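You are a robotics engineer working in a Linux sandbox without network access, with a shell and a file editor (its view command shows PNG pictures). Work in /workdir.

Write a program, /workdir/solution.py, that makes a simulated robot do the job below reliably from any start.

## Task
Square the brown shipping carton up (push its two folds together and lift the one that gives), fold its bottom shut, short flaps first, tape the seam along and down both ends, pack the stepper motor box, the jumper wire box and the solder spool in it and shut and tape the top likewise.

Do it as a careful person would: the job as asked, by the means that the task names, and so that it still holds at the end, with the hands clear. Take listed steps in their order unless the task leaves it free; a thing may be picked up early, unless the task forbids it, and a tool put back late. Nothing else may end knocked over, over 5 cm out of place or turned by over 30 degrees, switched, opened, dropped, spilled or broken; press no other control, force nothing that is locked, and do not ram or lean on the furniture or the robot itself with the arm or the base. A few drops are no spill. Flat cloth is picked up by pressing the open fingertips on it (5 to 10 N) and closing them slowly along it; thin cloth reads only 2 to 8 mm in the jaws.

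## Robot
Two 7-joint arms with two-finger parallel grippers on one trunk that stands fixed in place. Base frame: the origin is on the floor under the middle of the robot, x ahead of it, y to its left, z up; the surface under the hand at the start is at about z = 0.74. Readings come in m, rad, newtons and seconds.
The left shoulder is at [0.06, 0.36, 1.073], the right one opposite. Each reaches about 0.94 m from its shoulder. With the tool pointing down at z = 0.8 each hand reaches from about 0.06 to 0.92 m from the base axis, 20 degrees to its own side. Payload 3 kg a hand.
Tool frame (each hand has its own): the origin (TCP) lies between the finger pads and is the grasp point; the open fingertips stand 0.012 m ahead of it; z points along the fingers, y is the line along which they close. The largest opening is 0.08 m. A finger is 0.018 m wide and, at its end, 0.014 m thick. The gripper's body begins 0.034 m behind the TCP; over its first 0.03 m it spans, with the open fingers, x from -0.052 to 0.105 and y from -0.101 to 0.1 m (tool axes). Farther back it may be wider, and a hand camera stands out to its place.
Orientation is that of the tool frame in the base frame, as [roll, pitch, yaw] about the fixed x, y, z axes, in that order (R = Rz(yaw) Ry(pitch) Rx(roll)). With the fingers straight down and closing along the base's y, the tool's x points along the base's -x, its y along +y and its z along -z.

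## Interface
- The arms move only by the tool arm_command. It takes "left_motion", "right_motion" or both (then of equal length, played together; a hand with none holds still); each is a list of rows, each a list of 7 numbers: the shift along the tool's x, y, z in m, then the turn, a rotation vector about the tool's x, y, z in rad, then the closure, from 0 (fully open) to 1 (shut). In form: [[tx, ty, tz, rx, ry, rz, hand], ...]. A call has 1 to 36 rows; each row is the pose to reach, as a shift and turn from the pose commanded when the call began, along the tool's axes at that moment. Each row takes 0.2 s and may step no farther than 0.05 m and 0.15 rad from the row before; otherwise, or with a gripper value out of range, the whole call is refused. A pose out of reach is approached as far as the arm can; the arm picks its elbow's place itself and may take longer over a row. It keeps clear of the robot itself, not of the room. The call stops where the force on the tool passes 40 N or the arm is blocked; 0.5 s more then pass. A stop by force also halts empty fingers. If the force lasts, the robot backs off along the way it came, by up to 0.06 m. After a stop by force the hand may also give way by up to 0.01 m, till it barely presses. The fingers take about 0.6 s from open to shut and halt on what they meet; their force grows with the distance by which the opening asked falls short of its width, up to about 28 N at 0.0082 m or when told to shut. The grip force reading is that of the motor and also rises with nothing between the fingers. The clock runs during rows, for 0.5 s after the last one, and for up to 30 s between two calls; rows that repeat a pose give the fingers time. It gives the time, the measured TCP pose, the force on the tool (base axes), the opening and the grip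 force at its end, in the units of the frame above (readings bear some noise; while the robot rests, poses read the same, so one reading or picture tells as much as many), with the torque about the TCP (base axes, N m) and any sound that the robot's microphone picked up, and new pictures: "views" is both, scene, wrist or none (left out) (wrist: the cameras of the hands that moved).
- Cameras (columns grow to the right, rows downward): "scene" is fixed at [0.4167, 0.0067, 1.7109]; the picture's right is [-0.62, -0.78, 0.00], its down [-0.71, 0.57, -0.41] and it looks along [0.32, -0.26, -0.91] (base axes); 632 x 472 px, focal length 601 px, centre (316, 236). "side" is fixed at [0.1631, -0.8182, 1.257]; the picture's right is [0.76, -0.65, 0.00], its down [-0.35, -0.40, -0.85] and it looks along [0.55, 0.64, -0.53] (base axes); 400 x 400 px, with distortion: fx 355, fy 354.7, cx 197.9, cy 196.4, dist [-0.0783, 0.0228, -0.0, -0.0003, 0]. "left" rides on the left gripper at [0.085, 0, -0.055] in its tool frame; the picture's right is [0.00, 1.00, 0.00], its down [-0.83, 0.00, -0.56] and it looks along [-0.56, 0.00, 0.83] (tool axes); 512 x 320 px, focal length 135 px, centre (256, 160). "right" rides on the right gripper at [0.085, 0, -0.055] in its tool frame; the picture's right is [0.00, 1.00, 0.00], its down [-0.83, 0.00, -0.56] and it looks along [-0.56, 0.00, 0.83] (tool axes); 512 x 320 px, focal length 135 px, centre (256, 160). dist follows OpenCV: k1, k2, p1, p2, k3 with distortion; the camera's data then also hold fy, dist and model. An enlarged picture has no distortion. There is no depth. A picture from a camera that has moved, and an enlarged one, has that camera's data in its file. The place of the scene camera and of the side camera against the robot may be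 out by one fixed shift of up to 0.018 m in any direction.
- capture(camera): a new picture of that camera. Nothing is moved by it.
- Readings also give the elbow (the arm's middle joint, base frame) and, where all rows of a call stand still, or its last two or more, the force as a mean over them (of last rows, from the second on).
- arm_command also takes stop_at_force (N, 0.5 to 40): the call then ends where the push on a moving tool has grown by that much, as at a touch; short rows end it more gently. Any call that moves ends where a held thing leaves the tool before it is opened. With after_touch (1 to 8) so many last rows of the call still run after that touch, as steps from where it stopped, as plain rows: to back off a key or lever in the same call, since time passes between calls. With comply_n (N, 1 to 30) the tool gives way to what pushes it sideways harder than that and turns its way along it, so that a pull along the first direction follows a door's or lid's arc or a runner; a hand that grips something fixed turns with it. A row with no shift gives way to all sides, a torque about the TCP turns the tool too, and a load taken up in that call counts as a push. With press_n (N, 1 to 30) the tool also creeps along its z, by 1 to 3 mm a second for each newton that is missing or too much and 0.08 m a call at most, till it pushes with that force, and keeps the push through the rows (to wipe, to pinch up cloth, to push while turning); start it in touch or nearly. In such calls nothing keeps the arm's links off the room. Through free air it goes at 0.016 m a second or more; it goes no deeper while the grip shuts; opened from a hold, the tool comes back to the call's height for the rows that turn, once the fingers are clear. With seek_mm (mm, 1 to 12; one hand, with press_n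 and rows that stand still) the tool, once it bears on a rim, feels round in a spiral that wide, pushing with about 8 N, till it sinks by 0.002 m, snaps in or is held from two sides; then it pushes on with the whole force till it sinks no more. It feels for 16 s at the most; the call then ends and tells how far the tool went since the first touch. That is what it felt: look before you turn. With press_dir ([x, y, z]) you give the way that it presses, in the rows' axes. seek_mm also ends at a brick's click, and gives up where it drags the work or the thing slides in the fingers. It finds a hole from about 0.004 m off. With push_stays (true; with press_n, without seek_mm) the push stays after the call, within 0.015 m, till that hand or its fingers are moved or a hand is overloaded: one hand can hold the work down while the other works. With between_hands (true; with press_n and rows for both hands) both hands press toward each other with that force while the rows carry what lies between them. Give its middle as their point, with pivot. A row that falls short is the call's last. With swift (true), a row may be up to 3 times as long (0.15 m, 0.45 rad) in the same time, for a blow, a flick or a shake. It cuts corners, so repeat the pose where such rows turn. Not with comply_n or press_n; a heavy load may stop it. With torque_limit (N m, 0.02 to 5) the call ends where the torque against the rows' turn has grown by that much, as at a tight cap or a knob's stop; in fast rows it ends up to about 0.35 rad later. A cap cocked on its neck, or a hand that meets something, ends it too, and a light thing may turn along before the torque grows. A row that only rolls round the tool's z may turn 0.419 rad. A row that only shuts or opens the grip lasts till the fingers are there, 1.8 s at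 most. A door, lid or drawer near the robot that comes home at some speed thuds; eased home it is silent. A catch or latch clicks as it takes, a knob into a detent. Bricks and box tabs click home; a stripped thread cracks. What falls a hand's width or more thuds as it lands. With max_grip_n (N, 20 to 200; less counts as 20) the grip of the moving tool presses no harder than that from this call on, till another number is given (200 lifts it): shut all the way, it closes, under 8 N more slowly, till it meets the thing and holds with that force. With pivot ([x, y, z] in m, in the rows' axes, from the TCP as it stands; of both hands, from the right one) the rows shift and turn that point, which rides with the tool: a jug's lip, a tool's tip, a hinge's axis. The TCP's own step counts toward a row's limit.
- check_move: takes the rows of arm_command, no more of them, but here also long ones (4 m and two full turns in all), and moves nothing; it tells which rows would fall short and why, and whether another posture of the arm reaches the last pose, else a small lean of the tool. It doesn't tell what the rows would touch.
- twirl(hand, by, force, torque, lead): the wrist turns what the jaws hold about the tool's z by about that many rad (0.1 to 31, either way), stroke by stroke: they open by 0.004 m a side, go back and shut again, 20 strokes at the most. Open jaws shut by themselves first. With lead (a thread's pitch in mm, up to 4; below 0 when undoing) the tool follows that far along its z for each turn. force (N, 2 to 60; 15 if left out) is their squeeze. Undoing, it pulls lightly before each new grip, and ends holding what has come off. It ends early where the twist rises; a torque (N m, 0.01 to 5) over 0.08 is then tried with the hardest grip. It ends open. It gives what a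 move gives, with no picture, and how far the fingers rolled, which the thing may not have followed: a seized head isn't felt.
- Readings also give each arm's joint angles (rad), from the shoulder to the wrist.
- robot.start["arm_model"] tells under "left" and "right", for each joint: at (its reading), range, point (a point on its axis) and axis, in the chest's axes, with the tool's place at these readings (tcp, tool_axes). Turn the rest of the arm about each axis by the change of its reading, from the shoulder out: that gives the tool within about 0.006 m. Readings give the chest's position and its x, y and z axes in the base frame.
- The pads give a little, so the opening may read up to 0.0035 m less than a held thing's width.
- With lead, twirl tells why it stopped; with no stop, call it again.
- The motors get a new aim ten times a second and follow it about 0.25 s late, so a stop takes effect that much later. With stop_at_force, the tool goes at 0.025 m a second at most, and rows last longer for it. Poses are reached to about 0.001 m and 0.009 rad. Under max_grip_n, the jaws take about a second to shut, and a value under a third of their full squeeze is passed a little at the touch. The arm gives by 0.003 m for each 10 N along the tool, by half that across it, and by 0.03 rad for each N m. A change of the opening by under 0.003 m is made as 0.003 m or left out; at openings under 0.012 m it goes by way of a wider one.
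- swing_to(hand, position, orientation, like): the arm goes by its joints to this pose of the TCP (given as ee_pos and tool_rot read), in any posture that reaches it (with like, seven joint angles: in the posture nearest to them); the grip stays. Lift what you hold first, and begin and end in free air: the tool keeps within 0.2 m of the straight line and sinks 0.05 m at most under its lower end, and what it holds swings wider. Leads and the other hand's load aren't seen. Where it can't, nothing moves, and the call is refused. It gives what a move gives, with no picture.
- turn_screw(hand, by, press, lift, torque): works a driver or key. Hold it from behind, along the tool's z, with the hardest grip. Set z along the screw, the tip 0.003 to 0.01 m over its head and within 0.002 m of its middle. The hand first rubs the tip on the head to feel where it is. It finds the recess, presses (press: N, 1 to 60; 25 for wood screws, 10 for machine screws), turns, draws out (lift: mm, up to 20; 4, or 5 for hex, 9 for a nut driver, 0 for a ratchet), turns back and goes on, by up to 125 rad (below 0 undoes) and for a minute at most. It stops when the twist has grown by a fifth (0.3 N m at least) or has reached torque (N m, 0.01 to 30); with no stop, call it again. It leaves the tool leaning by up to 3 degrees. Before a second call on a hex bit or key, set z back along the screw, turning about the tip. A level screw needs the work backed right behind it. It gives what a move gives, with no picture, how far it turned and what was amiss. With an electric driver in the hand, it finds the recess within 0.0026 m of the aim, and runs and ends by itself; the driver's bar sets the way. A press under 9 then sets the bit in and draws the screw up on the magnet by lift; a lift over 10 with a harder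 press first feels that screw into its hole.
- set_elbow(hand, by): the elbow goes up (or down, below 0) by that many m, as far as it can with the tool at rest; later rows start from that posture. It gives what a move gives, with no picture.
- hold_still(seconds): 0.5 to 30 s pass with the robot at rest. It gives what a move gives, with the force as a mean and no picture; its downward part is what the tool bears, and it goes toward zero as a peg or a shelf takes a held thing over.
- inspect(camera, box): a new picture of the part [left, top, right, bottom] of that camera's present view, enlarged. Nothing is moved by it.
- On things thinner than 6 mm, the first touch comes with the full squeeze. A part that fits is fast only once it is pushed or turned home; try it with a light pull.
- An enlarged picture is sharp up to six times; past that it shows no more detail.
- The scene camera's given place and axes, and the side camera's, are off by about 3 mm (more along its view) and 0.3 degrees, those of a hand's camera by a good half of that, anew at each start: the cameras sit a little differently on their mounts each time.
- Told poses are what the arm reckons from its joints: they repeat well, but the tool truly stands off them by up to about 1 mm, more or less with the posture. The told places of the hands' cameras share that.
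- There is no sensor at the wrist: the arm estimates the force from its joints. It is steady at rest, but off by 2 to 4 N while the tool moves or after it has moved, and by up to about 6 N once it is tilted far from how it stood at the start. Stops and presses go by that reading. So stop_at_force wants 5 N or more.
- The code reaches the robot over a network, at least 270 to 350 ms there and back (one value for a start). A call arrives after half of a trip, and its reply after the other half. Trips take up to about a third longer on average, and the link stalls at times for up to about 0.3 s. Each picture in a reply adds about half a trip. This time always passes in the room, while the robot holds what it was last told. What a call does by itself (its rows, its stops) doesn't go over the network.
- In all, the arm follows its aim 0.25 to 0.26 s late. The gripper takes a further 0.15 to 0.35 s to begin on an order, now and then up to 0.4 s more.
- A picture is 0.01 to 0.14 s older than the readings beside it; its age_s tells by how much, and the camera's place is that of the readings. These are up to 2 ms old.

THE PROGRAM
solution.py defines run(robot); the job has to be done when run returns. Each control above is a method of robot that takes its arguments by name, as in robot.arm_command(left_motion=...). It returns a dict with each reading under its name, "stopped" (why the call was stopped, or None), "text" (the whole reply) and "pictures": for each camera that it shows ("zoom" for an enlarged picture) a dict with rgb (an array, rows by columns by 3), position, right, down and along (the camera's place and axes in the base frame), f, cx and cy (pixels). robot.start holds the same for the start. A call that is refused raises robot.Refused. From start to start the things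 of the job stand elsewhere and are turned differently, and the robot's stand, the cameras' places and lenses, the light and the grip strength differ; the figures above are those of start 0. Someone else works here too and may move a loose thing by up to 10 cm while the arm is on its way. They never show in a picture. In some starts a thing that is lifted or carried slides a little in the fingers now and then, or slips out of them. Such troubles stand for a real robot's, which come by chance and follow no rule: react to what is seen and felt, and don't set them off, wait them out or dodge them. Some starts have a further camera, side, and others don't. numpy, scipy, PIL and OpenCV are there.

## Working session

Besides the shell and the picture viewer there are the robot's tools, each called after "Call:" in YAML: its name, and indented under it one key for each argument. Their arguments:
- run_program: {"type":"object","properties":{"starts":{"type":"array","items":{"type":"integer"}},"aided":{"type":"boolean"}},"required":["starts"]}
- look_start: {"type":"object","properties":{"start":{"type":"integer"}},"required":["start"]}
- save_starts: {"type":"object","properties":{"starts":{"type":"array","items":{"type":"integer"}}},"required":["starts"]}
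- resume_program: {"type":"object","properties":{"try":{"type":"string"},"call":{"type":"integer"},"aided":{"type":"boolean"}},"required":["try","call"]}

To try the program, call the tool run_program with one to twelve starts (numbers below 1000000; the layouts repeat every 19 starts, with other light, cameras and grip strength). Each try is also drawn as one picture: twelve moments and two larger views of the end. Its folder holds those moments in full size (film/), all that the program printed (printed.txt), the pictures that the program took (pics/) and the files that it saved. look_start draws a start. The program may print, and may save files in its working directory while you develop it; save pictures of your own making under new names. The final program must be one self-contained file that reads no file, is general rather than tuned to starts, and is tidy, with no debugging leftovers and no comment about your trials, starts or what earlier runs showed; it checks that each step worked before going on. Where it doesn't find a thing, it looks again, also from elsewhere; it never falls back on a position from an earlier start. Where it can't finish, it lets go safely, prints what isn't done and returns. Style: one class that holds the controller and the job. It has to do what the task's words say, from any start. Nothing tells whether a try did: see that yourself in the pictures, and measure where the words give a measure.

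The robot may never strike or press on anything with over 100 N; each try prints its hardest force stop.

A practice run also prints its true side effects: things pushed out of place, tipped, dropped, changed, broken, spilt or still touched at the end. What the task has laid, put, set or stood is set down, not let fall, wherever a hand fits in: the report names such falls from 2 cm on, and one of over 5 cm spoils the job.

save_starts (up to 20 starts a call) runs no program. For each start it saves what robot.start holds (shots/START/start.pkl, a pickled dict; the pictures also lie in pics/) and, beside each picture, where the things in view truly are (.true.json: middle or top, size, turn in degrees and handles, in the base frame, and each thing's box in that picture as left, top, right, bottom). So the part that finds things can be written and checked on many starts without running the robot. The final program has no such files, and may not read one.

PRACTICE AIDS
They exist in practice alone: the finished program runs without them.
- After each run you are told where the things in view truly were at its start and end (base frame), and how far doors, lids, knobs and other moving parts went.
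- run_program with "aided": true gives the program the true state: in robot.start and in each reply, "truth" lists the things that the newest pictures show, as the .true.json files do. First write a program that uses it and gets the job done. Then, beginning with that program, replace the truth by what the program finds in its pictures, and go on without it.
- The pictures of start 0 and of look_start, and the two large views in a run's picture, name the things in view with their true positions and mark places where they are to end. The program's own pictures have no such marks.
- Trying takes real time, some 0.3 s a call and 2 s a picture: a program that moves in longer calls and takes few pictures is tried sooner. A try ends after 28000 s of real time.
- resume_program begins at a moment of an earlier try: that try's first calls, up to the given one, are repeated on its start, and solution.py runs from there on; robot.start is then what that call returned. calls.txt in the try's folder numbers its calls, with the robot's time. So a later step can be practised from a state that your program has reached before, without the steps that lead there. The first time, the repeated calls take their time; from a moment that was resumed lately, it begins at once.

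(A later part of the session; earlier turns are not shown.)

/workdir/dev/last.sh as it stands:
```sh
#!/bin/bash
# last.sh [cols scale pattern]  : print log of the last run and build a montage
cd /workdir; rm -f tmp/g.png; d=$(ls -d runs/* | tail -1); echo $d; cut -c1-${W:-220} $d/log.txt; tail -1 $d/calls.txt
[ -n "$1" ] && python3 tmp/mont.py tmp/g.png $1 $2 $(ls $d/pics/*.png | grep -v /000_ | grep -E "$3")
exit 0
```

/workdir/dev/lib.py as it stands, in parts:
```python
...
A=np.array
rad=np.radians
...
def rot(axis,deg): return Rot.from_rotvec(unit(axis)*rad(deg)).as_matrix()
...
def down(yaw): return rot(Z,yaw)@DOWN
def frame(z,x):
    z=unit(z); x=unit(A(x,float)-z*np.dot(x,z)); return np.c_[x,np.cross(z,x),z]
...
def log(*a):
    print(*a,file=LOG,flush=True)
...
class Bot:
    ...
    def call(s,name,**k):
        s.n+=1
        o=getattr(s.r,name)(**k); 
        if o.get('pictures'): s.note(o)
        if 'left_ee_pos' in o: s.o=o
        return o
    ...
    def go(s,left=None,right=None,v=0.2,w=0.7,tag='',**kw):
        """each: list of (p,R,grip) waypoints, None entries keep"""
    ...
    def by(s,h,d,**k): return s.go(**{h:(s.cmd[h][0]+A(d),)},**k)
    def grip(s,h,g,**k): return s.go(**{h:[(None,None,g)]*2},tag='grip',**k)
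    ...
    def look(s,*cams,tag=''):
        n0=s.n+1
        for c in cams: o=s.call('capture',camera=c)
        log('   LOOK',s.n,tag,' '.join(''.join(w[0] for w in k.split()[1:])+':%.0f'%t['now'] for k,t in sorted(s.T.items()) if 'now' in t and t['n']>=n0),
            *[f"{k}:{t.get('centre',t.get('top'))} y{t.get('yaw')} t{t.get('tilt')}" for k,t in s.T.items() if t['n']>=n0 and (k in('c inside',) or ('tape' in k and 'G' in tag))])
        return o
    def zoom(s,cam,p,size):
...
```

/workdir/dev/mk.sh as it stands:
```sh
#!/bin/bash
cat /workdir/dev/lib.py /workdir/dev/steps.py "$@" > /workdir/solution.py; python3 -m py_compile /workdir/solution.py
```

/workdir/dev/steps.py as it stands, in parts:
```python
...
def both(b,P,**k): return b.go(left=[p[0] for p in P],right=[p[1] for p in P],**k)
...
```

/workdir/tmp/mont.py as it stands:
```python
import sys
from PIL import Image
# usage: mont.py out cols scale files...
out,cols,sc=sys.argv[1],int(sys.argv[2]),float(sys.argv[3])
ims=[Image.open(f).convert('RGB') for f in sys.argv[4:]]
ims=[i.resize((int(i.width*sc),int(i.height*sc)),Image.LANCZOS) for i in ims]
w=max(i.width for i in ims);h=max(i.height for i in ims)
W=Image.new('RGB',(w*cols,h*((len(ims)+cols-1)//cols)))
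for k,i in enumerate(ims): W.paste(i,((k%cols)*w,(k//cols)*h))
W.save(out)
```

Call:
resume_program:
  try: "015_start2"
  call: 47
  aided: true

```text
start 2: the program ran to its end; ended at 134 s after 24 calls; force stops 2, the hardest at 46 N; side effects: none; picture: runs/016_start2/film.png
truly, at the start (base frame, m): brown shipping carton middle [0.562, -0.084, 0.742], turned -93.0 degrees; stepper motor box middle [0.848, -0.01, 0.764], turned 120.0 degrees; brown shipping carton inside top [0.518, -0.081, 0.818], turned -93.0 degrees; jumper wire box middle [0.636, 0.107, 0.755], turned 81.0 degrees; solder spool middle [0.813, 0.095, 0.755], turned 72.0 degrees; brown shipping carton back wall middle [0.553, -0.233, 0.751], turned to 178.0 degrees (shut 90.0, open 0.0); brown shipping carton right wall middle [0.551, -0.269, 0.744], turned to 2.0 degrees (shut 90.0, open 0.0); brown shipping carton back top flap middle [0.642, -0.238, 0.751], turned to 0.0 degrees (shut 90.0, open 0.0); brown shipping carton back bottom flap middle [0.465, -0.228, 0.751], turned to 0.0 degrees (shut 90.0, open 0.0); brown shipping carton right bottom flap middle [0.467, -0.264, 0.744], turned to -0.0 degrees (shut 90.0, open 0.0); purple resistor block middle [0.712, 0.418, 0.765], turned -90.0 degrees; brown shipping carton front top flap middle [0.651, -0.089, 0.742], turned to 0.0 degrees (shut 90.0, open 0.0); brown shipping carton left wall middle [0.564, -0.049, 0.748], turned to 2.0 degrees (shut 90.0, open 0.0); brown shipping carton front bottom flap middle [0.473, -0.079, 0.742], turned to 0.0 degrees (shut 90.0, open 0.0); brown shipping carton left top flap middle [0.649, -0.053, 0.748], turned to 0.0 degrees (shut 90.0, open 0.0); blue resistor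 block middle [0.782, 0.418, 0.765], turned -90.0 degrees
truly, at the end (base frame, m): brown shipping carton middle [0.503, -0.041, 0.866], turned -89.0 degrees; stepper motor box middle [0.848, -0.01, 0.764], turned 120.0 degrees; brown shipping carton inside top [0.58, -0.04, 0.911], turned -89.0 degrees; jumper wire box middle [0.8, 0.22, 0.755], turned 81.0 degrees; solder spool middle [0.813, 0.095, 0.755], turned 72.0 degrees; brown shipping carton right bottom flap middle [0.582, -0.126, 0.936], turned to 52.7 degrees (shut 90.0, open 0.0); brown shipping carton back bottom flap middle [0.657, -0.048, 0.955], turned to -1.5 degrees (shut 90.0, open 0.0); brown shipping carton front bottom flap middle [0.502, -0.041, 0.955], turned to -1.4 degrees (shut 90.0, open 0.0); brown shipping carton right wall middle [0.581, -0.156, 0.866], turned to 86.7 degrees (shut 90.0, open 0.0); brown shipping carton left bottom flap middle [0.577, 0.038, 0.938], turned to 49.2 degrees (shut 90.0, open 0.0); brown shipping carton back wall middle [0.656, -0.048, 0.866], turned to 93.3 degrees (shut 90.0, open 0.0); brown shipping carton left wall middle [0.579, 0.067, 0.866], turned to 86.7 degrees (shut 90.0, open 0.0); brown shipping carton right top flap middle [0.581, -0.155, 0.782], turned to 1.4 degrees (shut 90.0, open 0.0); brown shipping carton back top flap middle [0.656, -0.048, 0.778], turned to 0.1 degrees (shut 90.0, open 0.0); brown shipping carton front top flap middle [0.504, -0.041, 0.778], turned to 1.1 degrees (shut 90.0, open 0.0); brown shipping carton left top flap middle [0.579, 0.067, 0.782], turned to -0.0 degrees (shut 90.0, open 0.0)
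truly, parts that move: brown shipping carton back wall turns from 90 (shut) to 0 (open) degrees: 178 at the start, 88.7 to 178 on the way, 93.3 at the end; brown shipping carton right wall turns from 90 (shut) to 0 (open) degrees: 2 at the start, 2 to 91.3 on the way, 86.7 at the end; brown shipping carton back top flap turns from 90 (shut) to 0 (open) degrees: 0 at the start, 0 to 0.6 on the way, 0.1 at the end; brown shipping carton back bottom flap turns from 90 (shut) to 0 (open) degrees: 0 at the start, -1.5 to 0 on the way, -1.5 at the end; brown shipping carton right bottom flap turns from 90 (shut) to 0 (open) degrees: -0 at the start, -0 to 93 on the way, 52.7 at the end; brown shipping carton front top flap turns from 90 (shut) to 0 (open) degrees: 0 at the start, 0 to 1.6 on the way, 1.1 at the end; brown shipping carton left wall turns from 90 (shut) to 0 (open) degrees: 2 at the start, 2 to 91.3 on the way, 86.7 at the end; brown shipping carton front bottom flap turns from 90 (shut) to 0 (open) degrees: 0 at the start, -2.3 to 1.8 on the way, -1.4 at the end
```

```bash
cd /workdir; dev/last.sh 4 0.9 'side|right'
```

```text
runs/016_start2
#1 t101 + l p[0.5838 0.1029 0.9749] e[ 0.   0.3 -0.1] er0.6 F[-1.7, -0.8, 0.2] gap0.0557 g0.1 M[-0.17, -0.05, -0.05] q[-0.48  0.31  0.75  2.18  1.18  0.88  0.9 ]
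#1 t101 + r p[ 0.5754 -0.2315  0.9745] e[-0.8 -0.9 -0.5] er0.4 F[-0.2, -1.1, -0.6] gap0.056 g0.2 M[0.28, -0.25, 0.06] q[-0.18  0.18  0.14  2.26  1.18  1.17  0.79]
#2 t104 30 l p[0.583  0.0344 0.9693] e[0.8 1.  0.4] er0.5 F[-2.0, 2.4, 1.0] gap0.0554 g0.0
#2 t104 30 r p[ 0.5775 -0.1639  0.9693] e[-0.3 -2.5  0.4] er0.3 F[0.5, -4.5, 3.0] gap0.056 g0.0
   LOOK 3  bbf:0 btf:0 bw:90 fbf:0 ftf:1 lbf:28 ltf:-0 lw:90 rbf:27 rtf:1 rw:90 c inside:[0.58, -0.064, 0.911] y-91.0 tNone
#4 t107 60 l p[0.5826 0.0275 0.9454] e[ 0.5 -0.2  3.1] er0.2 F[-2.1, -1.0, 7.8] gap0.0554 g0.0
#4 t107 60 r p[ 0.5782 -0.1562  0.9453] e[ 0.3 -0.5  3. ] er0.2 F[-0.5, 0.0, 6.9] gap0.056 g0.0
   LOOK 5  bbf:0 btf:0 bw:90 fbf:0 ftf:0 lbf:58 ltf:-0 lw:90 rbf:58 rtf:1 rw:90 c inside:[0.58, -0.064, 0.911] y-91.0 tNone
#6 t110 95 l p[0.5824 0.0251 0.9273] e[ 0.4 -1.   1.9] er0.2 F[-2.3, -1.4, 6.1] gap0.0557 g0.1
#6 t110 95 r p[ 0.5782 -0.1544  0.9271] e[ 0.2 -0.3  1.7] er0.1 F[0.0, -0.6, 6.4] gap0.056 g0.0
   LOOK 8  bbf:0 btf:0 bw:90 fbf:0 ftf:1 lbf:93 ltf:-0 lw:90 rbf:93 rtf:1 rw:90 c inside:[0.58, -0.064, 0.911] y-91.0 tNone
   LOOK 11  bbf:0 btf:0 bw:90 fbf:0 ftf:1 lbf:49 ltf:-0 lw:90 rbf:49 rtf:1 rw:90 c inside:[0.58, -0.064, 0.911] y-91.0 tNone
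#12 t118 + l p[0.4494 0.1999 1.0999] e[-0.6 -0.1 -0.1] er0.5 F[0.3, 0.1, -1.7] gap0.0557 g0.0 M[-0.2, 0.13, -0.13] q[-0.36 -0.54  0.67  2.41  0.35  1.18  0.1 ]
#12 t118 + r p[ 0.5782 -0.1499  1.0569] e[ 0.1 -0.9 -0.8] er0.0 F[2.5, -0.7, 0.1] gap0.0 g18.5 M[-0.07, 0.1, -0.01] q[ 0.11  0.05  0.28  2.05 -0.02  1.05  0.94]
#13 t124 90 r p[ 0.5867 -0.1329  0.9366] e[ 1.2 -2.3  9.1] er3.0 F[0.5, -7.1, 23.1] gap0.0 g18.3
   LOOK 15  bbf:0 btf:1 bw:90 fbf:2 ftf:0 lbf:49 ltf:-0 lw:90 rbf:79 rtf:1 rw:90 c inside:[0.58, -0.058, 0.911] y-91.0 tNone
#16 t127 115 r p[ 0.5885 -0.1249  0.9335] e[ 2.9  2.1 22.9] er6.6 F[1.9, -1.6, 6.5] gap0.0096 g0.0
    !! ['stopped in row 6 (right hand): the force on the tool passed its limit at 41 N (the readings are from after the']
   LOOK 18  bbf:-1 btf:0 bw:90 fbf:1 ftf:2 lbf:49 ltf:-0 lw:90 rbf:82 rtf:1 rw:90 c inside:[0.581, -0.049, 0.911] y-89.0 tNone
#19 t130 135 r p[ 0.5896 -0.1257  0.9335] e[ 4.3 11.8 31.3] er5.3 F[2.0, 1.2, 3.9] gap0.0 g0.1
    !! ['stopped in row 4 (right hand): the force on the tool passed its limit at 46 N (the readings are from after the']
   LOOK 21  bbf:-2 btf:0 bw:92 fbf:-2 ftf:1 lbf:49 ltf:-0 lw:88 rbf:83 rtf:1 rw:88 c inside:[0.58, -0.048, 0.911] y-89.0 tNone
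   LOOK 24  bbf:-2 btf:0 bw:93 fbf:-1 ftf:1 lbf:49 ltf:-0 lw:87 rbf:53 rtf:1 rw:87 c inside:[0.58, -0.04, 0.911] y-89.0 tNone
71 133.9 s capture
```

View /workdir/tmp/g.png

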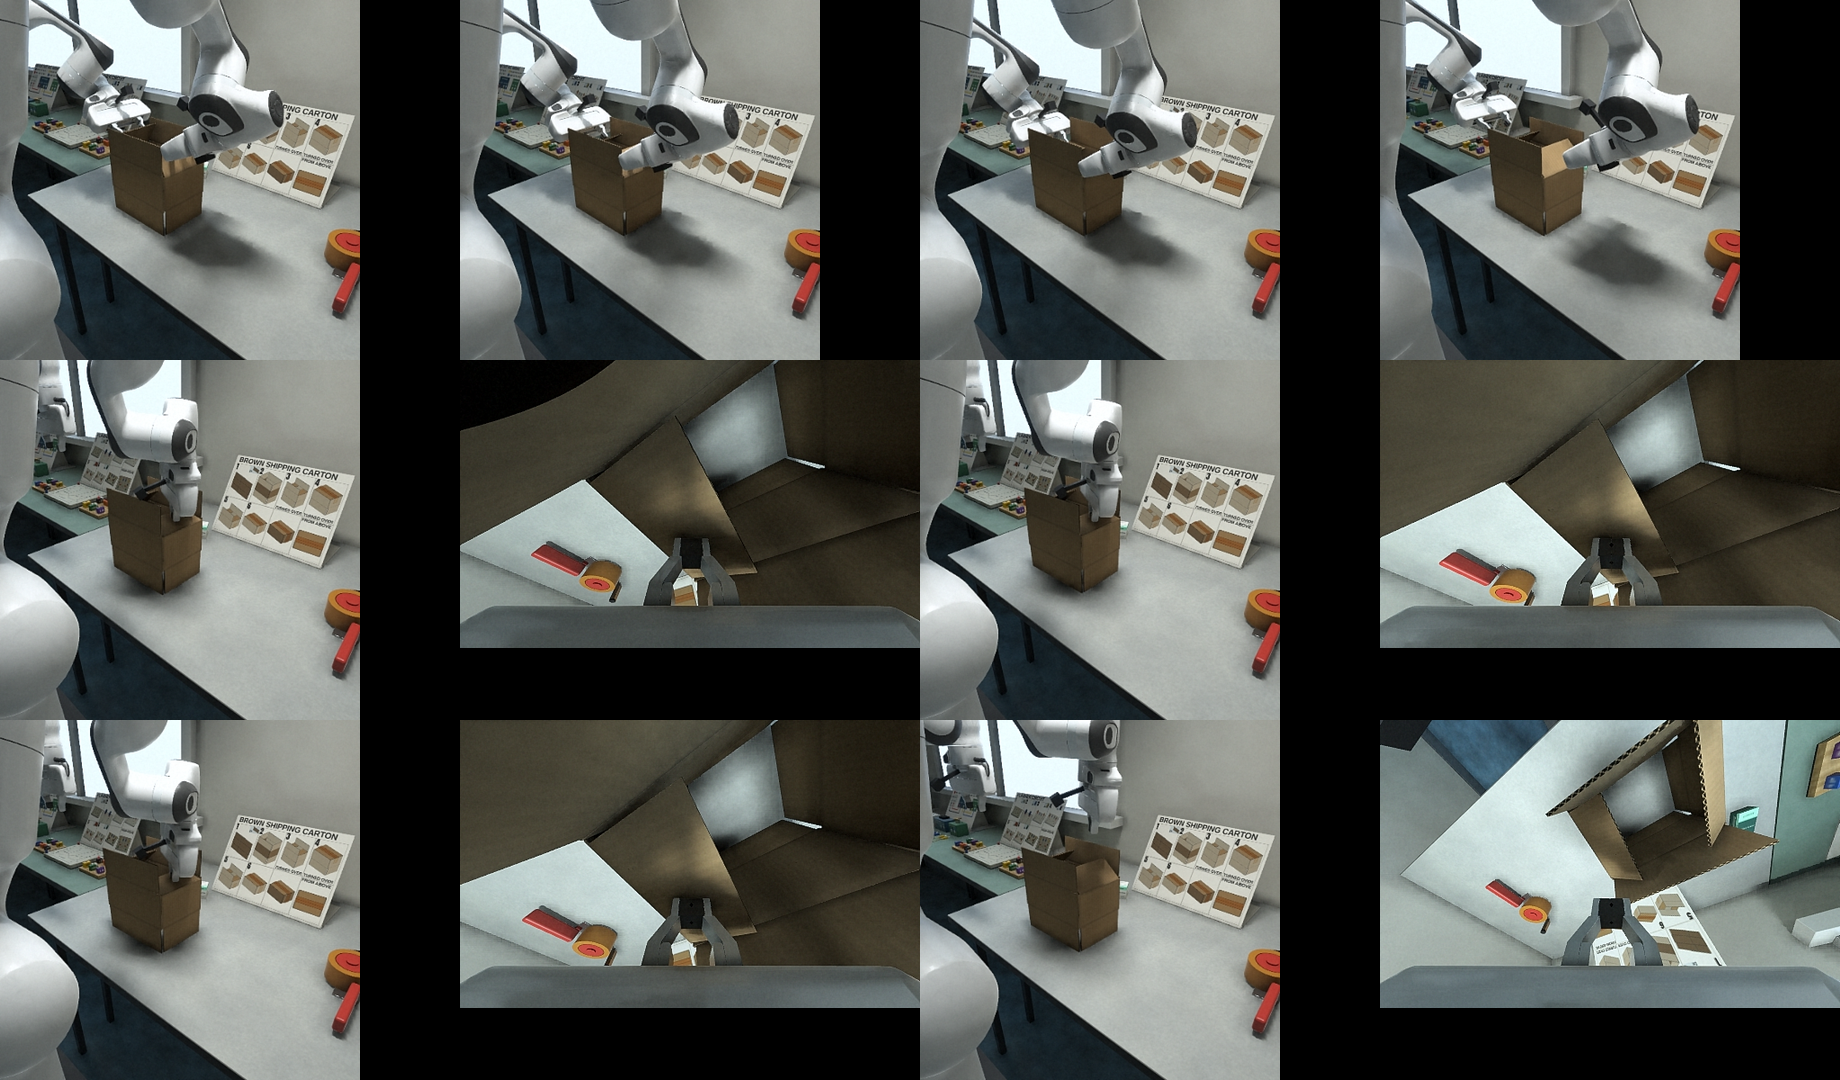

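```bash
cd /workdir
cat > dev/e6.py <<'E'
def run(robot):
    b=Bot(robot)
    c=A([.580,-.064,.9135]); Q=rot(Z,-1.3)
    def P1(th,back=0,F=0):
        out=[]; t=rad(th); r=np.interp(th,[0,30,60,90,135],[.06,.05,.026,.018,.017]); ph=np.interp(th,[60,90,135],[30,35,47])
        for s in(1,-1):
            i=-s*Y; R=frame(i*np.cos(rad(ph))-Z*np.sin(rad(ph)),Z)
            d=i*np.sin(t)+Z*np.cos(t); n=-i*np.cos(t)+Z*np.sin(t)
            k=min((R@A([x,0,.012]) for x in(-.009,.009)),key=lambda v:v@n)
            out.append((c+Q@(-i*(0.1115+back)+r*d+n*(0.0015-F/3000)-k),Q@R,0.3))
        return out
    both(b,[P1(0,0.04)])
    both(b,[P1(t,0,t/10) for t in range(0,91,5)],v=0.04,tag='90'); b.look('side')
    both(b,[P1(t,0,9) for t in range(90,116,5)],v=0.04,tag='115'); b.look('side')
    both(b,[P1(t,0,9) for t in range(115,136,5)],v=0.04,tag='135'); b.look('side'); b.zoom('side',c-Y*.11,.15)
    both(b,[P1(t) for t in range(135,49,-10)]+[P1(50,0.06)],v=0.06); b.look('side','scene')
    def tip(s,th,r,lat=0,rho=0.0125):
        t=rad(th); i=r*np.sin(t)-rho*np.cos(t); h=r*np.cos(t)+rho*np.sin(t)
        return c+Q@A([lat,s*(0.1115-i),h])
    b.go(left=(A([.45,.2,1.1]),down(0)),right=(tip(-1,70,0.04)+Z*0.1,Q@down(38),1))
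    s=-1; R=b.cmd['right'][1]
    def P2(th): return (tip(s,th,np.interp(th,[40,90,135],[.04,.04,.035]),0.007,0.002)+Q@Y*0.014*np.clip((th-90)/45,-1,1)+Z*0.011,R)
    b.go(right=[P2(t) for t in range(65,116,5)],v=0.04,tag='115'); b.look('side')
    b.go(right=[P2(t) for t in range(115,136,5)],v=0.04,tag='135'); b.look('side')
    b.by('right',Z*0.13,v=0.08); b.look('side','right')
E
dev/mk.sh dev/e6.py
```

```text
(no output)
```

Call:
resume_program:
  try: "015_start2"
  call: 47
  aided: true

```text
start 2: the program ran to its end; ended at 134 s after 20 calls; force stops 0; side effects: none; picture: runs/017_start2/film.png
truly, at the start (base frame, m): brown shipping carton middle [0.562, -0.084, 0.742], turned -93.0 degrees; stepper motor box middle [0.848, -0.01, 0.764], turned 120.0 degrees; brown shipping carton inside top [0.518, -0.081, 0.818], turned -93.0 degrees; jumper wire box middle [0.636, 0.107, 0.755], turned 81.0 degrees; solder spool middle [0.813, 0.095, 0.755], turned 72.0 degrees; brown shipping carton back wall middle [0.553, -0.233, 0.751], turned to 178.0 degrees (shut 90.0, open 0.0); brown shipping carton right wall middle [0.551, -0.269, 0.744], turned to 2.0 degrees (shut 90.0, open 0.0); brown shipping carton back top flap middle [0.642, -0.238, 0.751], turned to 0.0 degrees (shut 90.0, open 0.0); brown shipping carton back bottom flap middle [0.465, -0.228, 0.751], turned to 0.0 degrees (shut 90.0, open 0.0); brown shipping carton right bottom flap middle [0.467, -0.264, 0.744], turned to -0.0 degrees (shut 90.0, open 0.0); purple resistor block middle [0.712, 0.418, 0.765], turned -90.0 degrees; brown shipping carton front top flap middle [0.651, -0.089, 0.742], turned to 0.0 degrees (shut 90.0, open 0.0); brown shipping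 carton left wall middle [0.564, -0.049, 0.748], turned to 2.0 degrees (shut 90.0, open 0.0); brown shipping carton front bottom flap middle [0.473, -0.079, 0.742], turned to 0.0 degrees (shut 90.0, open 0.0); brown shipping carton left top flap middle [0.649, -0.053, 0.748], turned to 0.0 degrees (shut 90.0, open 0.0); blue resistor block middle [0.782, 0.418, 0.765], turned -90.0 degrees
truly, at the end (base frame, m): brown shipping carton middle [0.5, -0.062, 0.866], turned -92.0 degrees; stepper motor box middle [0.848, -0.01, 0.764], turned 120.0 degrees; brown shipping carton inside top [0.577, -0.064, 0.911], turned -92.0 degrees; jumper wire box middle [0.8, 0.22, 0.755], turned 81.0 degrees; solder spool middle [0.813, 0.095, 0.755], turned 72.0 degrees; brown shipping carton back bottom flap middle [0.653, -0.072, 0.955], turned to 0.0 degrees (shut 90.0, open 0.0); brown shipping carton right bottom flap middle [0.576, -0.141, 0.91], turned to 95.0 degrees (shut 90.0, open 0.0); brown shipping carton front bottom flap middle [0.5, -0.062, 0.955], turned to 0.1 degrees (shut 90.0, open 0.0); brown shipping carton right wall middle [0.574, -0.179, 0.866], turned to 87.4 degrees (shut 90.0, open 0.0); brown shipping carton left bottom flap middle [0.577, 0.008, 0.924], turned to 73.7 degrees (shut 90.0, open 0.0); brown shipping carton back wall middle [0.653, -0.072, 0.866], turned to 92.6 degrees (shut 90.0, open 0.0); brown shipping carton left wall middle [0.58, 0.045, 0.866], turned to 87.4 degrees (shut 90.0, open 0.0); brown shipping carton right top flap middle [0.573, -0.178, 0.782], turned to 1.3 degrees (shut 90.0, open 0.0); brown shipping carton back top flap middle [0.652, -0.072, 0.778], turned to 1.2 degrees (shut 90.0, open 0.0); brown shipping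 carton front top flap middle [0.501, -0.062, 0.778], turned to 1.5 degrees (shut 90.0, open 0.0); brown shipping carton left top flap middle [0.58, 0.045, 0.782], turned to 0.0 degrees (shut 90.0, open 0.0)
truly, parts that move: brown shipping carton back wall turns from 90 (shut) to 0 (open) degrees: 178 at the start, 89.5 to 178 on the way, 92.6 at the end; brown shipping carton right wall turns from 90 (shut) to 0 (open) degrees: 2 at the start, 2 to 90.5 on the way, 87.4 at the end; brown shipping carton back top flap turns from 90 (shut) to 0 (open) degrees: 0 at the start, 0 to 2.5 on the way, 1.2 at the end; brown shipping carton back bottom flap turns from 90 (shut) to 0 (open) degrees: 0 at the start, 0 to 0 on the way, 0 at the end; brown shipping carton right bottom flap turns from 90 (shut) to 0 (open) degrees: -0 at the start, -0 to 145 on the way, 95 at the end; brown shipping carton front top flap turns from 90 (shut) to 0 (open) degrees: 0 at the start, 0 to 1.7 on the way, 1.5 at the end; brown shipping carton left wall turns from 90 (shut) to 0 (open) degrees: 2 at the start, 2 to 90.5 on the way, 87.4 at the end; brown shipping carton front bottom flap turns from 90 (shut) to 0 (open) degrees: 0 at the start, 0 to 0.1 on the way, 0.1 at the end
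```

```bash
cd /workdir; cat tmp/mont.py; dev/last.sh 4 0.7 'side|zoom'
```

```text
import sys
from PIL import Image
# usage: mont.py out cols scale files...
out,cols,sc=sys.argv[1],int(sys.argv[2]),float(sys.argv[3])
ims=[Image.open(f).convert('RGB') for f in sys.argv[4:]]
ims=[i.resize((int(i.width*sc),int(i.height*sc)),Image.LANCZOS) for i in ims]
w=max(i.width for i in ims);h=max(i.height for i in ims)
W=Image.new('RGB',(w*cols,h*((len(ims)+cols-1)//cols)))
for k,i in enumerate(ims): W.paste(i,((k%cols)*w,(k//cols)*h))
W.save(out)
runs/017_start2
#2 t107 90 l p[0.5832 0.0343 0.9306] e[1.  0.2 4.3] er0.2 F[-1.5, 0.2, 10.9] gap0.0557 g0.0
#2 t107 90 r p[ 0.578  -0.1625  0.9296] e[ 0.2 -0.4  3.3] er0.1 F[0.3, -0.3, 8.3] gap0.056 g0.0
   LOOK 3  bbf:0 btf:2 bw:90 fbf:0 ftf:2 lbf:85 ltf:-0 lw:90 rbf:89 rtf:1 rw:90 c inside:[0.579, -0.066, 0.911] y-91.0 tNone
#4 t109 115 l p[0.5826 0.0338 0.9235] e[ 0.3 -1.5  4. ] er0.3 F[-0.9, -3.5, 8.7] gap0.0557 g0.0
#4 t109 115 r p[ 0.5773 -0.162   0.9219] e[-0.4  1.3  2.4] er0.3 F[-0.4, 2.2, 8.2] gap0.056 g0.0
   LOOK 5  bbf:0 btf:2 bw:90 fbf:0 ftf:2 lbf:112 ltf:-0 lw:90 rbf:112 rtf:1 rw:90 c inside:[0.579, -0.066, 0.911] y-91.0 tNone
#6 t112 135 l p[0.5816 0.0348 0.918 ] e[-0.7 -3.3  2.7] er0.1 F[-0.9, -6.2, 7.2] gap0.0557 g0.1
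#6 t112 135 r p[ 0.5772 -0.1643  0.9174] e[-0.5  1.8  2.1] er0.1 F[0.8, 5.5, 6.7] gap0.056 g0.0
   LOOK 7  bbf:0 btf:2 bw:90 fbf:0 ftf:2 lbf:134 ltf:-0 lw:90 rbf:130 rtf:1 rw:90 c inside:[0.579, -0.066, 0.911] y-91.0 tNone
   LOOK 12  bbf:0 btf:2 bw:90 fbf:0 ftf:2 lbf:74 ltf:-0 lw:90 rbf:71 rtf:1 rw:90 c inside:[0.578, -0.066, 0.911] y-91.0 tNone
#14 t127 115 r p[ 0.5862 -0.1339  0.9139] e[ 0.8 -0.6  3.3] er0.7 F[2.4, -1.9, 7.8] gap0.0 g18.0
   LOOK 15  bbf:0 btf:2 bw:93 fbf:0 ftf:1 lbf:74 ltf:-0 lw:87 rbf:127 rtf:1 rw:87 c inside:[0.578, -0.051, 0.911] y-91.0 tNone
#16 t130 135 r p[ 0.5858 -0.1354  0.9029] e[0.4 0.1 1.7] er0.6 F[3.3, 0.1, 5.1] gap0.0 g17.8
   LOOK 17  bbf:0 btf:1 bw:93 fbf:0 ftf:1 lbf:74 ltf:-0 lw:87 rbf:145 rtf:1 rw:87 c inside:[0.578, -0.052, 0.912] y-91.0 tNone
   LOOK 20  bbf:0 btf:1 bw:93 fbf:0 ftf:2 lbf:74 ltf:0 lw:87 rbf:95 rtf:1 rw:87 c inside:[0.577, -0.064, 0.911] y-92.0 tNone
67 133.4 s capture
```

View /workdir/tmp/g.png

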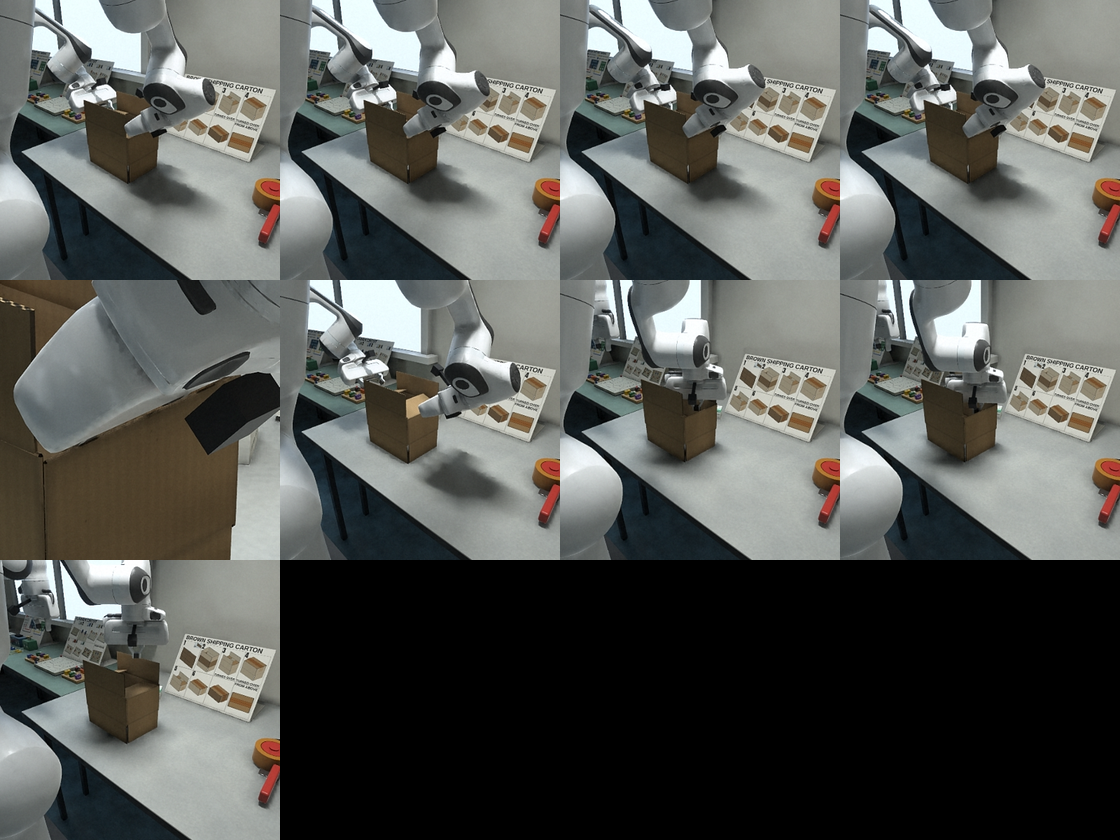

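```bash
cd /workdir
cat >> dev/steps.py <<'E'
def flap_pose(c,Q,half,s,th,r,ph,F=0,back=0,g=0.3,along=0):
    t=rad(th); i=-s*Y; R=frame(i*np.cos(rad(ph))-Z*np.sin(rad(ph)),Z)
    d=i*np.sin(t)+Z*np.cos(t); n=-i*np.cos(t)+Z*np.sin(t)
    k=min((R@A([x,0,.012]) for x in(-.009,.009)),key=lambda v:v@n)
    return (c+Q@(-i*(half+back)+r*d+n*(0.0015-F/3000)-k+X*along),Q@R,g)
def box_pose(b):
    T=b.T; l,r=A(T['c left wall']['centre']),A(T['c right wall']['centre']); d=l-r
    return (l+r)/2,np.degrees(np.arctan2(d[1],d[0]))
E
cat > dev/e7.py <<'E'
def run(robot):
    b=Bot(robot)
    c=A([.577,-.067,0]); Q=rot(Z,-2); c2=A([.64,-.07,0])
    def pinch(c,a,z,g): return (c+rot(Z,a)@A([-.0765,0,z]),down(a-90),g)
    b.go(right=[pinch(c,-2,1.06,0.5),pinch(c,-2,0.975,0.5)]); b.grip('right',1,max_grip_n=20)
    b.go(right=[pinch(c+(c2-c)*s,-2+92*s,0.976,1) for s in np.linspace(0,1,15)],tag='yaw+')
    b.grip('right',0.6); b.by('right',Z*0.08); b.look('side','right'); log(box_pose(b))
    c=c2+Z*0.917; Q=np.eye(3)
    def P(th,F=0,back=0): return [flap_pose(c,Q,0.0765,s,th,np.interp(th,[0,30,60,90,135],[.06,.055,.045,.04,.025]),np.interp(th,[60,90,135],[30,35,47]),F,back,0) for s in(1,-1)]
    b.go(left=(A([.6,.15,1.08]),),right=(A([.6,-.25,1.08]),))
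    both(b,[P(0,0,0.04)],tag='+')
    for a0,a1 in((0,15),(15,40),(40,70),(70,90),(90,100),(100,110)):
        o=both(b,[P(t,a1/20) for t in range(a0,a1+1,5)],v=0.04,tag=str(a1)); b.look('side')
        if o['left_force'][2]>20: break
    b.look('scene')
    both(b,[P(t) for t in range(a1,19,-10)]+[P(20,0,0.06)],v=0.06); b.look('side','scene')
E
dev/mk.sh dev/e7.py
```

```text
(no output)
```

Call:
resume_program:
  try: "017_start2"
  call: 67
  aided: true

```text
start 2: the program ran to its end; ended at 174 s after 25 calls; force stops 6, the hardest at 51 N; side effects: spares carton back bottom is still touched; spares carton front bottom is still touched; picture: runs/018_start2/film.png
truly, at the start (base frame, m): brown shipping carton middle [0.562, -0.084, 0.742], turned -93.0 degrees; stepper motor box middle [0.848, -0.01, 0.764], turned 120.0 degrees; brown shipping carton inside top [0.518, -0.081, 0.818], turned -93.0 degrees; jumper wire box middle [0.636, 0.107, 0.755], turned 81.0 degrees; solder spool middle [0.813, 0.095, 0.755], turned 72.0 degrees; brown shipping carton back wall middle [0.553, -0.233, 0.751], turned to 178.0 degrees (shut 90.0, open 0.0); brown shipping carton right wall middle [0.551, -0.269, 0.744], turned to 2.0 degrees (shut 90.0, open 0.0); brown shipping carton back top flap middle [0.642, -0.238, 0.751], turned to 0.0 degrees (shut 90.0, open 0.0); brown shipping carton back bottom flap middle [0.465, -0.228, 0.751], turned to 0.0 degrees (shut 90.0, open 0.0); brown shipping carton right bottom flap middle [0.467, -0.264, 0.744], turned to -0.0 degrees (shut 90.0, open 0.0); purple resistor block middle [0.712, 0.418, 0.765], turned -90.0 degrees; brown shipping carton front top flap middle [0.651, -0.089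, 0.742], turned to 0.0 degrees (shut 90.0, open 0.0); brown shipping carton left wall middle [0.564, -0.049, 0.748], turned to 2.0 degrees (shut 90.0, open 0.0); brown shipping carton front bottom flap middle [0.473, -0.079, 0.742], turned to 0.0 degrees (shut 90.0, open 0.0); brown shipping carton left top flap middle [0.649, -0.053, 0.748], turned to 0.0 degrees (shut 90.0, open 0.0); blue resistor block middle [0.782, 0.418, 0.765], turned -90.0 degrees
truly, at the end (base frame, m): brown shipping carton middle [0.644, -0.148, 0.866], turned 0.0 degrees; stepper motor box middle [0.848, -0.01, 0.764], turned 120.0 degrees; brown shipping carton inside top [0.645, -0.071, 0.911], turned 0.0 degrees; jumper wire box middle [0.8, 0.22, 0.755], turned 81.0 degrees; solder spool middle [0.813, 0.095, 0.755], turned 72.0 degrees; brown shipping carton front bottom flap middle [0.644, -0.143, 0.955], turned to 6.8 degrees (shut 90.0, open 0.0); brown shipping carton back bottom flap middle [0.646, 0.002, 0.955], turned to 5.8 degrees (shut 90.0, open 0.0); brown shipping carton back wall middle [0.646, 0.006, 0.866], turned to 90.2 degrees (shut 90.0, open 0.0); brown shipping carton right bottom flap middle [0.719, -0.071, 0.92], turned to 80.2 degrees (shut 90.0, open 0.0); brown shipping carton left bottom flap middle [0.57, -0.07, 0.924], turned to 73.8 degrees (shut 90.0, open 0.0); brown shipping carton right wall middle [0.757, -0.072, 0.866], turned to 89.8 degrees (shut 90.0, open 0.0); brown shipping carton back top flap middle [0.646, 0.006, 0.778], turned to 0.4 degrees (shut 90.0, open 0.0); brown shipping carton front top flap middle [0.644, -0.147, 0.778], turned to 1.3 degrees (shut 90.0, open 0.0); brown shipping carton left wall middle [0.533, -0.07,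 0.866], turned to 89.8 degrees (shut 90.0, open 0.0); brown shipping carton left top flap middle [0.533, -0.07, 0.782], turned to 0.0 degrees (shut 90.0, open 0.0); leaflet middle [1.01, -0.223, 0.873], turned -90.0 degrees
truly, parts that move: brown shipping carton back wall turns from 90 (shut) to 0 (open) degrees: 178 at the start, 89.5 to 178 on the way, 90.2 at the end; brown shipping carton right wall turns from 90 (shut) to 0 (open) degrees: 2 at the start, 2 to 90.5 on the way, 89.8 at the end; brown shipping carton back top flap turns from 90 (shut) to 0 (open) degrees: 0 at the start, 0 to 2.5 on the way, 0.4 at the end; brown shipping carton back bottom flap turns from 90 (shut) to 0 (open) degrees: 0 at the start, 0 to 10.8 on the way, 5.8 at the end; brown shipping carton right bottom flap turns from 90 (shut) to 0 (open) degrees: -0 at the start, -0 to 145 on the way, 80.2 at the end; brown shipping carton front top flap turns from 90 (shut) to 0 (open) degrees: 0 at the start, 0 to 1.9 on the way, 1.3 at the end; brown shipping carton left wall turns from 90 (shut) to 0 (open) degrees: 2 at the start, 2 to 90.5 on the way, 89.8 at the end; brown shipping carton front bottom flap turns from 90 (shut) to 0 (open) degrees: 0 at the start, -0.5 to 9.7 on the way, 6.8 at the end
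```

```bash
cd /workdir; dev/last.sh 4 0.7 'side'
```

```text
runs/018_start2
#2 t143 grip r p[ 0.5004 -0.0637  0.9749] e[-0.1  0.6 -0.1] er0.1 F[1.6, -0.1, 1.5] gap0.0035 g25.2
#3 t147 yaw+ r p[ 0.6395 -0.1453  0.9761] e[-0.5  1.2  0.1] er0.5 F[1.1, -0.3, -1.9] gap0.0035 g25.2 M[0.13, 0.0, 0.03] q[ 1.36  0.65 -1.17  1.87  0.69  1.09 -0.09]
#4 t149 grip r p[ 0.6398 -0.146   0.9758] e[-0.2  0.5 -0.2] er0.5 F[1.0, -1.7, -1.2] gap0.0323 g0.1
   LOOK 7  bbf:0 btf:1 bw:93 fbf:-0 ftf:1 lbf:74 ltf:0 lw:87 rbf:80 rtf:1 rw:87 c inside:[0.637, -0.069, 0.911] y0.0 tNone
(array([ 0.6405, -0.0685,  0.866 ]), np.float64(-179.7430699754965))
#9 t156 + l p[0.6394 0.0634 0.974 ] e[-0.6  0.5 -1.2] er0.2 F[-1.0, 0.0, -0.2] gap0.0797 g0.1 M[-0.31, -0.02, -0.08] q[-0.55  0.6   0.95  1.99  0.91  0.69  1.1 ]
#9 t156 + r p[ 0.6399 -0.2024  0.9748] e[-0.1  0.5 -0.4] er0.3 F[-0.1, -0.5, -1.6] gap0.0794 g0.0 M[0.34, -0.19, 0.06] q[ 0.88  0.58 -1.    2.    1.52  1.57  0.79]
#10 t159 15 l p[0.6416 0.0133 0.9711] e[1.6 5.6 0. ] er0.3 F[-2.1, 10.8, 2.3] gap0.0797 g0.1
#10 t159 15 r p[ 0.6407 -0.1533  0.9727] e[ 0.7 -5.6  1.6] er0.2 F[1.4, -11.8, 2.6] gap0.0794 g0.1
   LOOK 11  bbf:11 btf:1 bw:90 fbf:10 ftf:1 lbf:74 ltf:0 lw:90 rbf:80 rtf:1 rw:90 c inside:[0.643, -0.069, 0.911] y0.0 tNone
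#12 t162 40 l p[0.6479 0.0128 0.9787] e[ 7.9 33.   7.8] er0.5 F[-2.0, 4.9, 0.6] gap0.0797 g0.1
#12 t162 40 r p[ 0.6447 -0.1522  0.9819] e[  4.7 -32.4  11. ] er0.2 F[0.6, -4.3, 1.6] gap0.0794 g0.1
    !! ['stopped in row 7 (right hand): the force on the tool passed its limit at 45 N (the readings are from after the']
   LOOK 13  bbf:10 btf:1 bw:90 fbf:10 ftf:2 lbf:74 ltf:0 lw:90 rbf:80 rtf:1 rw:90 c inside:[0.643, -0.07, 0.911] y0.0 tNone
#14 t164 70 l p[0.6512 0.0123 0.9763] e[11.2 40.9 30.2] er1.0 F[-2.1, 5.1, 1.0] gap0.0797 g0.2
#14 t164 70 r p[ 0.6456 -0.1539  0.9775] e[  5.6 -42.5  31.4] er1.2 F[1.9, -5.8, 0.3] gap0.0794 g0.0
    !! ['stopped in row 5 (left hand): the force on the tool passed its limit at 48 N (the readings are from after the ']
   LOOK 15  bbf:10 btf:0 bw:90 fbf:9 ftf:2 lbf:74 ltf:0 lw:90 rbf:80 rtf:1 rw:90 c inside:[0.644, -0.07, 0.911] y0.0 tNone
#16 t166 90 l p[0.6541 0.0153 0.9643] e[14.1 44.1 33. ] er3.9 F[-2.3, 3.6, 1.5] gap0.0797 g0.1
#16 t166 90 r p[ 0.6456 -0.1556  0.9668] e[  5.6 -44.4  35.5] er3.9 F[-0.3, -5.0, 0.4] gap0.0794 g0.1
    !! ['stopped in row 5 (left hand): the force on the tool passed its limit at 50 N (the readings are from after the ']
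   LOOK 17  bbf:10 btf:1 bw:90 fbf:9 ftf:2 lbf:74 ltf:0 lw:90 rbf:80 rtf:1 rw:90 c inside:[0.644, -0.07, 0.911] y0.0 tNone
#18 t168 100 l p[0.6556 0.0175 0.9518] e[15.6 43.1 26.9] er5.0 F[-1.5, 5.1, -0.9] gap0.0797 g0.1
#18 t168 100 r p[ 0.6466 -0.1575  0.9556] e[  6.6 -43.1  30.7] er4.7 F[0.7, -5.1, 0.0] gap0.0794 g0.1
    !! ['stopped in row 5 (right hand): the force on the tool passed its limit at 44 N (the readings are from after the']
   LOOK 19  bbf:9 btf:0 bw:90 fbf:10 ftf:2 lbf:74 ltf:0 lw:90 rbf:80 rtf:1 rw:90 c inside:[0.645, -0.07, 0.911] y0.0 tNone
#20 t170 110 l p[0.6564 0.0195 0.9417] e[16.4 40.9 21.8] er5.3 F[-0.9, 5.2, 1.0] gap0.0797 g0.0
#20 t170 110 r p[ 0.6475 -0.161   0.9438] e[  7.5 -42.4  23.9] er5.0 F[0.2, -6.9, -0.5] gap0.0794 g0.0
    !! ['stopped in row 5 (left hand): the force on the tool passed its limit at 46 N (the readings are from after the ']
   LOOK 21  bbf:8 btf:0 bw:90 fbf:8 ftf:2 lbf:74 ltf:0 lw:90 rbf:80 rtf:1 rw:90 c inside:[0.645, -0.071, 0.911] y0.0 tNone
   LOOK 22  bbf:8 btf:0 bw:90 fbf:8 ftf:2 lbf:74 ltf:0 lw:90 rbf:80 rtf:1 rw:90 c inside:[0.645, -0.071, 0.911] y0.0 tNone
#23 t173  l p[0.6566 0.0211 0.9342] e[ 16.6 -42.3 -34.8] er8.1 F[-0.6, 6.4, 0.5] gap0.0797 g0.0
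#23 t173  r p[ 0.6474 -0.1623  0.9365] e[  7.4  41.1 -32.5] er8.5 F[0.9, -7.2, 0.9] gap0.0794 g0.0
    !! ['stopped in row 4 (left hand): the force on the tool passed its limit at 51 N (the readings are from after the ']
   LOOK 25  bbf:6 btf:0 bw:90 fbf:7 ftf:1 lbf:74 ltf:0 lw:90 rbf:80 rtf:1 rw:90 c inside:[0.645, -0.071, 0.911] y0.0 tNone
92 173.4 s capture
```

View /workdir/tmp/g.png

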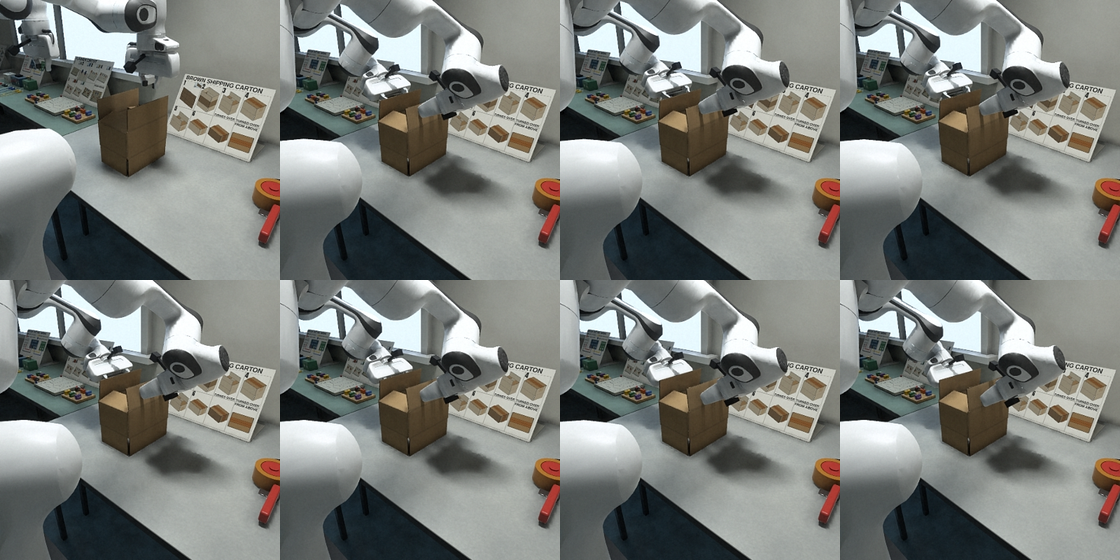

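```bash
cd /workdir
cat > dev/e8.py <<'E'
def chk(o):
    if o['stopped']: raise SystemExit('stopped')
def run(robot):
    b=Bot(robot)
    c=A([.6405,-.0685,.917]); Q=np.eye(3)
    ph=rad(62); R=frame(A([0,-np.cos(ph),-np.sin(ph)]),Z)
    tip=c+A([0,-.012,0.002]); p=tip-R[:,2]*0.012
    b.go(right=(A([.58,-.25,1.05]),))
    b.go(right=flap_pose(c,Q,0.0765,-1,0,0.05,10,0,0.04,0.3,-0.04),left=(p+Z*0.13,R,0),tag='+')
    chk(b.go(left=(p+Z*0.03,),v=0.06,tag='l')); b.look('side')
    chk(b.go(left=(p,),v=0.03,tag='hold')); b.look('side','left')
    def PR(th,F=0): return flap_pose(c,Q,0.0765,-1,th,np.interp(th,[0,60],[.05,.035]),10,F,0,0.3,-0.04)
    chk(b.go(right=[PR(t,3) for t in range(0,61,5)],v=0.04,tag='60')); b.look('side')
    b.go(left=[(p+Z*0.03+Y*0.01,),(p+Z*0.11+Y*0.015,),(p+Z*0.12+Y*0.15,)],v=0.1); b.look('side')
    def P(s,th,F=0,back=0): return flap_pose(c,Q,0.0765,s,th,np.interp(th,[0,30,60,90,135],[.06,.055,.04,.04,.025]),np.interp(th,[60,90,135],[30,35,47]),F,back,0.3,-0.04*(s<0))
    b.go(left=P(1,0,0,0.04),right=P(-1,60,3),v=0.1)
    chk(b.go(left=[P(1,t,3) for t in range(0,61,5)],v=0.04,tag='60')); b.look('side')
    for a0,a1 in((60,90),(90,100),(100,110),(110,125)):
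        o=both(b,[[P(s,t,4) for s in(1,-1)] for t in range(a0,a1+1,5)],v=0.04,tag=str(a1)); b.look('side'); chk(o)
        if o['left_force'][2]>14: break
    b.look('scene')
    both(b,[[P(s,t) for s in(1,-1)] for t in range(a1,29,-10)]+[[P(s,30,0,0.06) for s in(1,-1)]],v=0.06); b.look('side','scene')
    b.call('hold_still',seconds=10); b.look('side')
E
dev/mk.sh dev/e8.py
```

```text
(no output)
```

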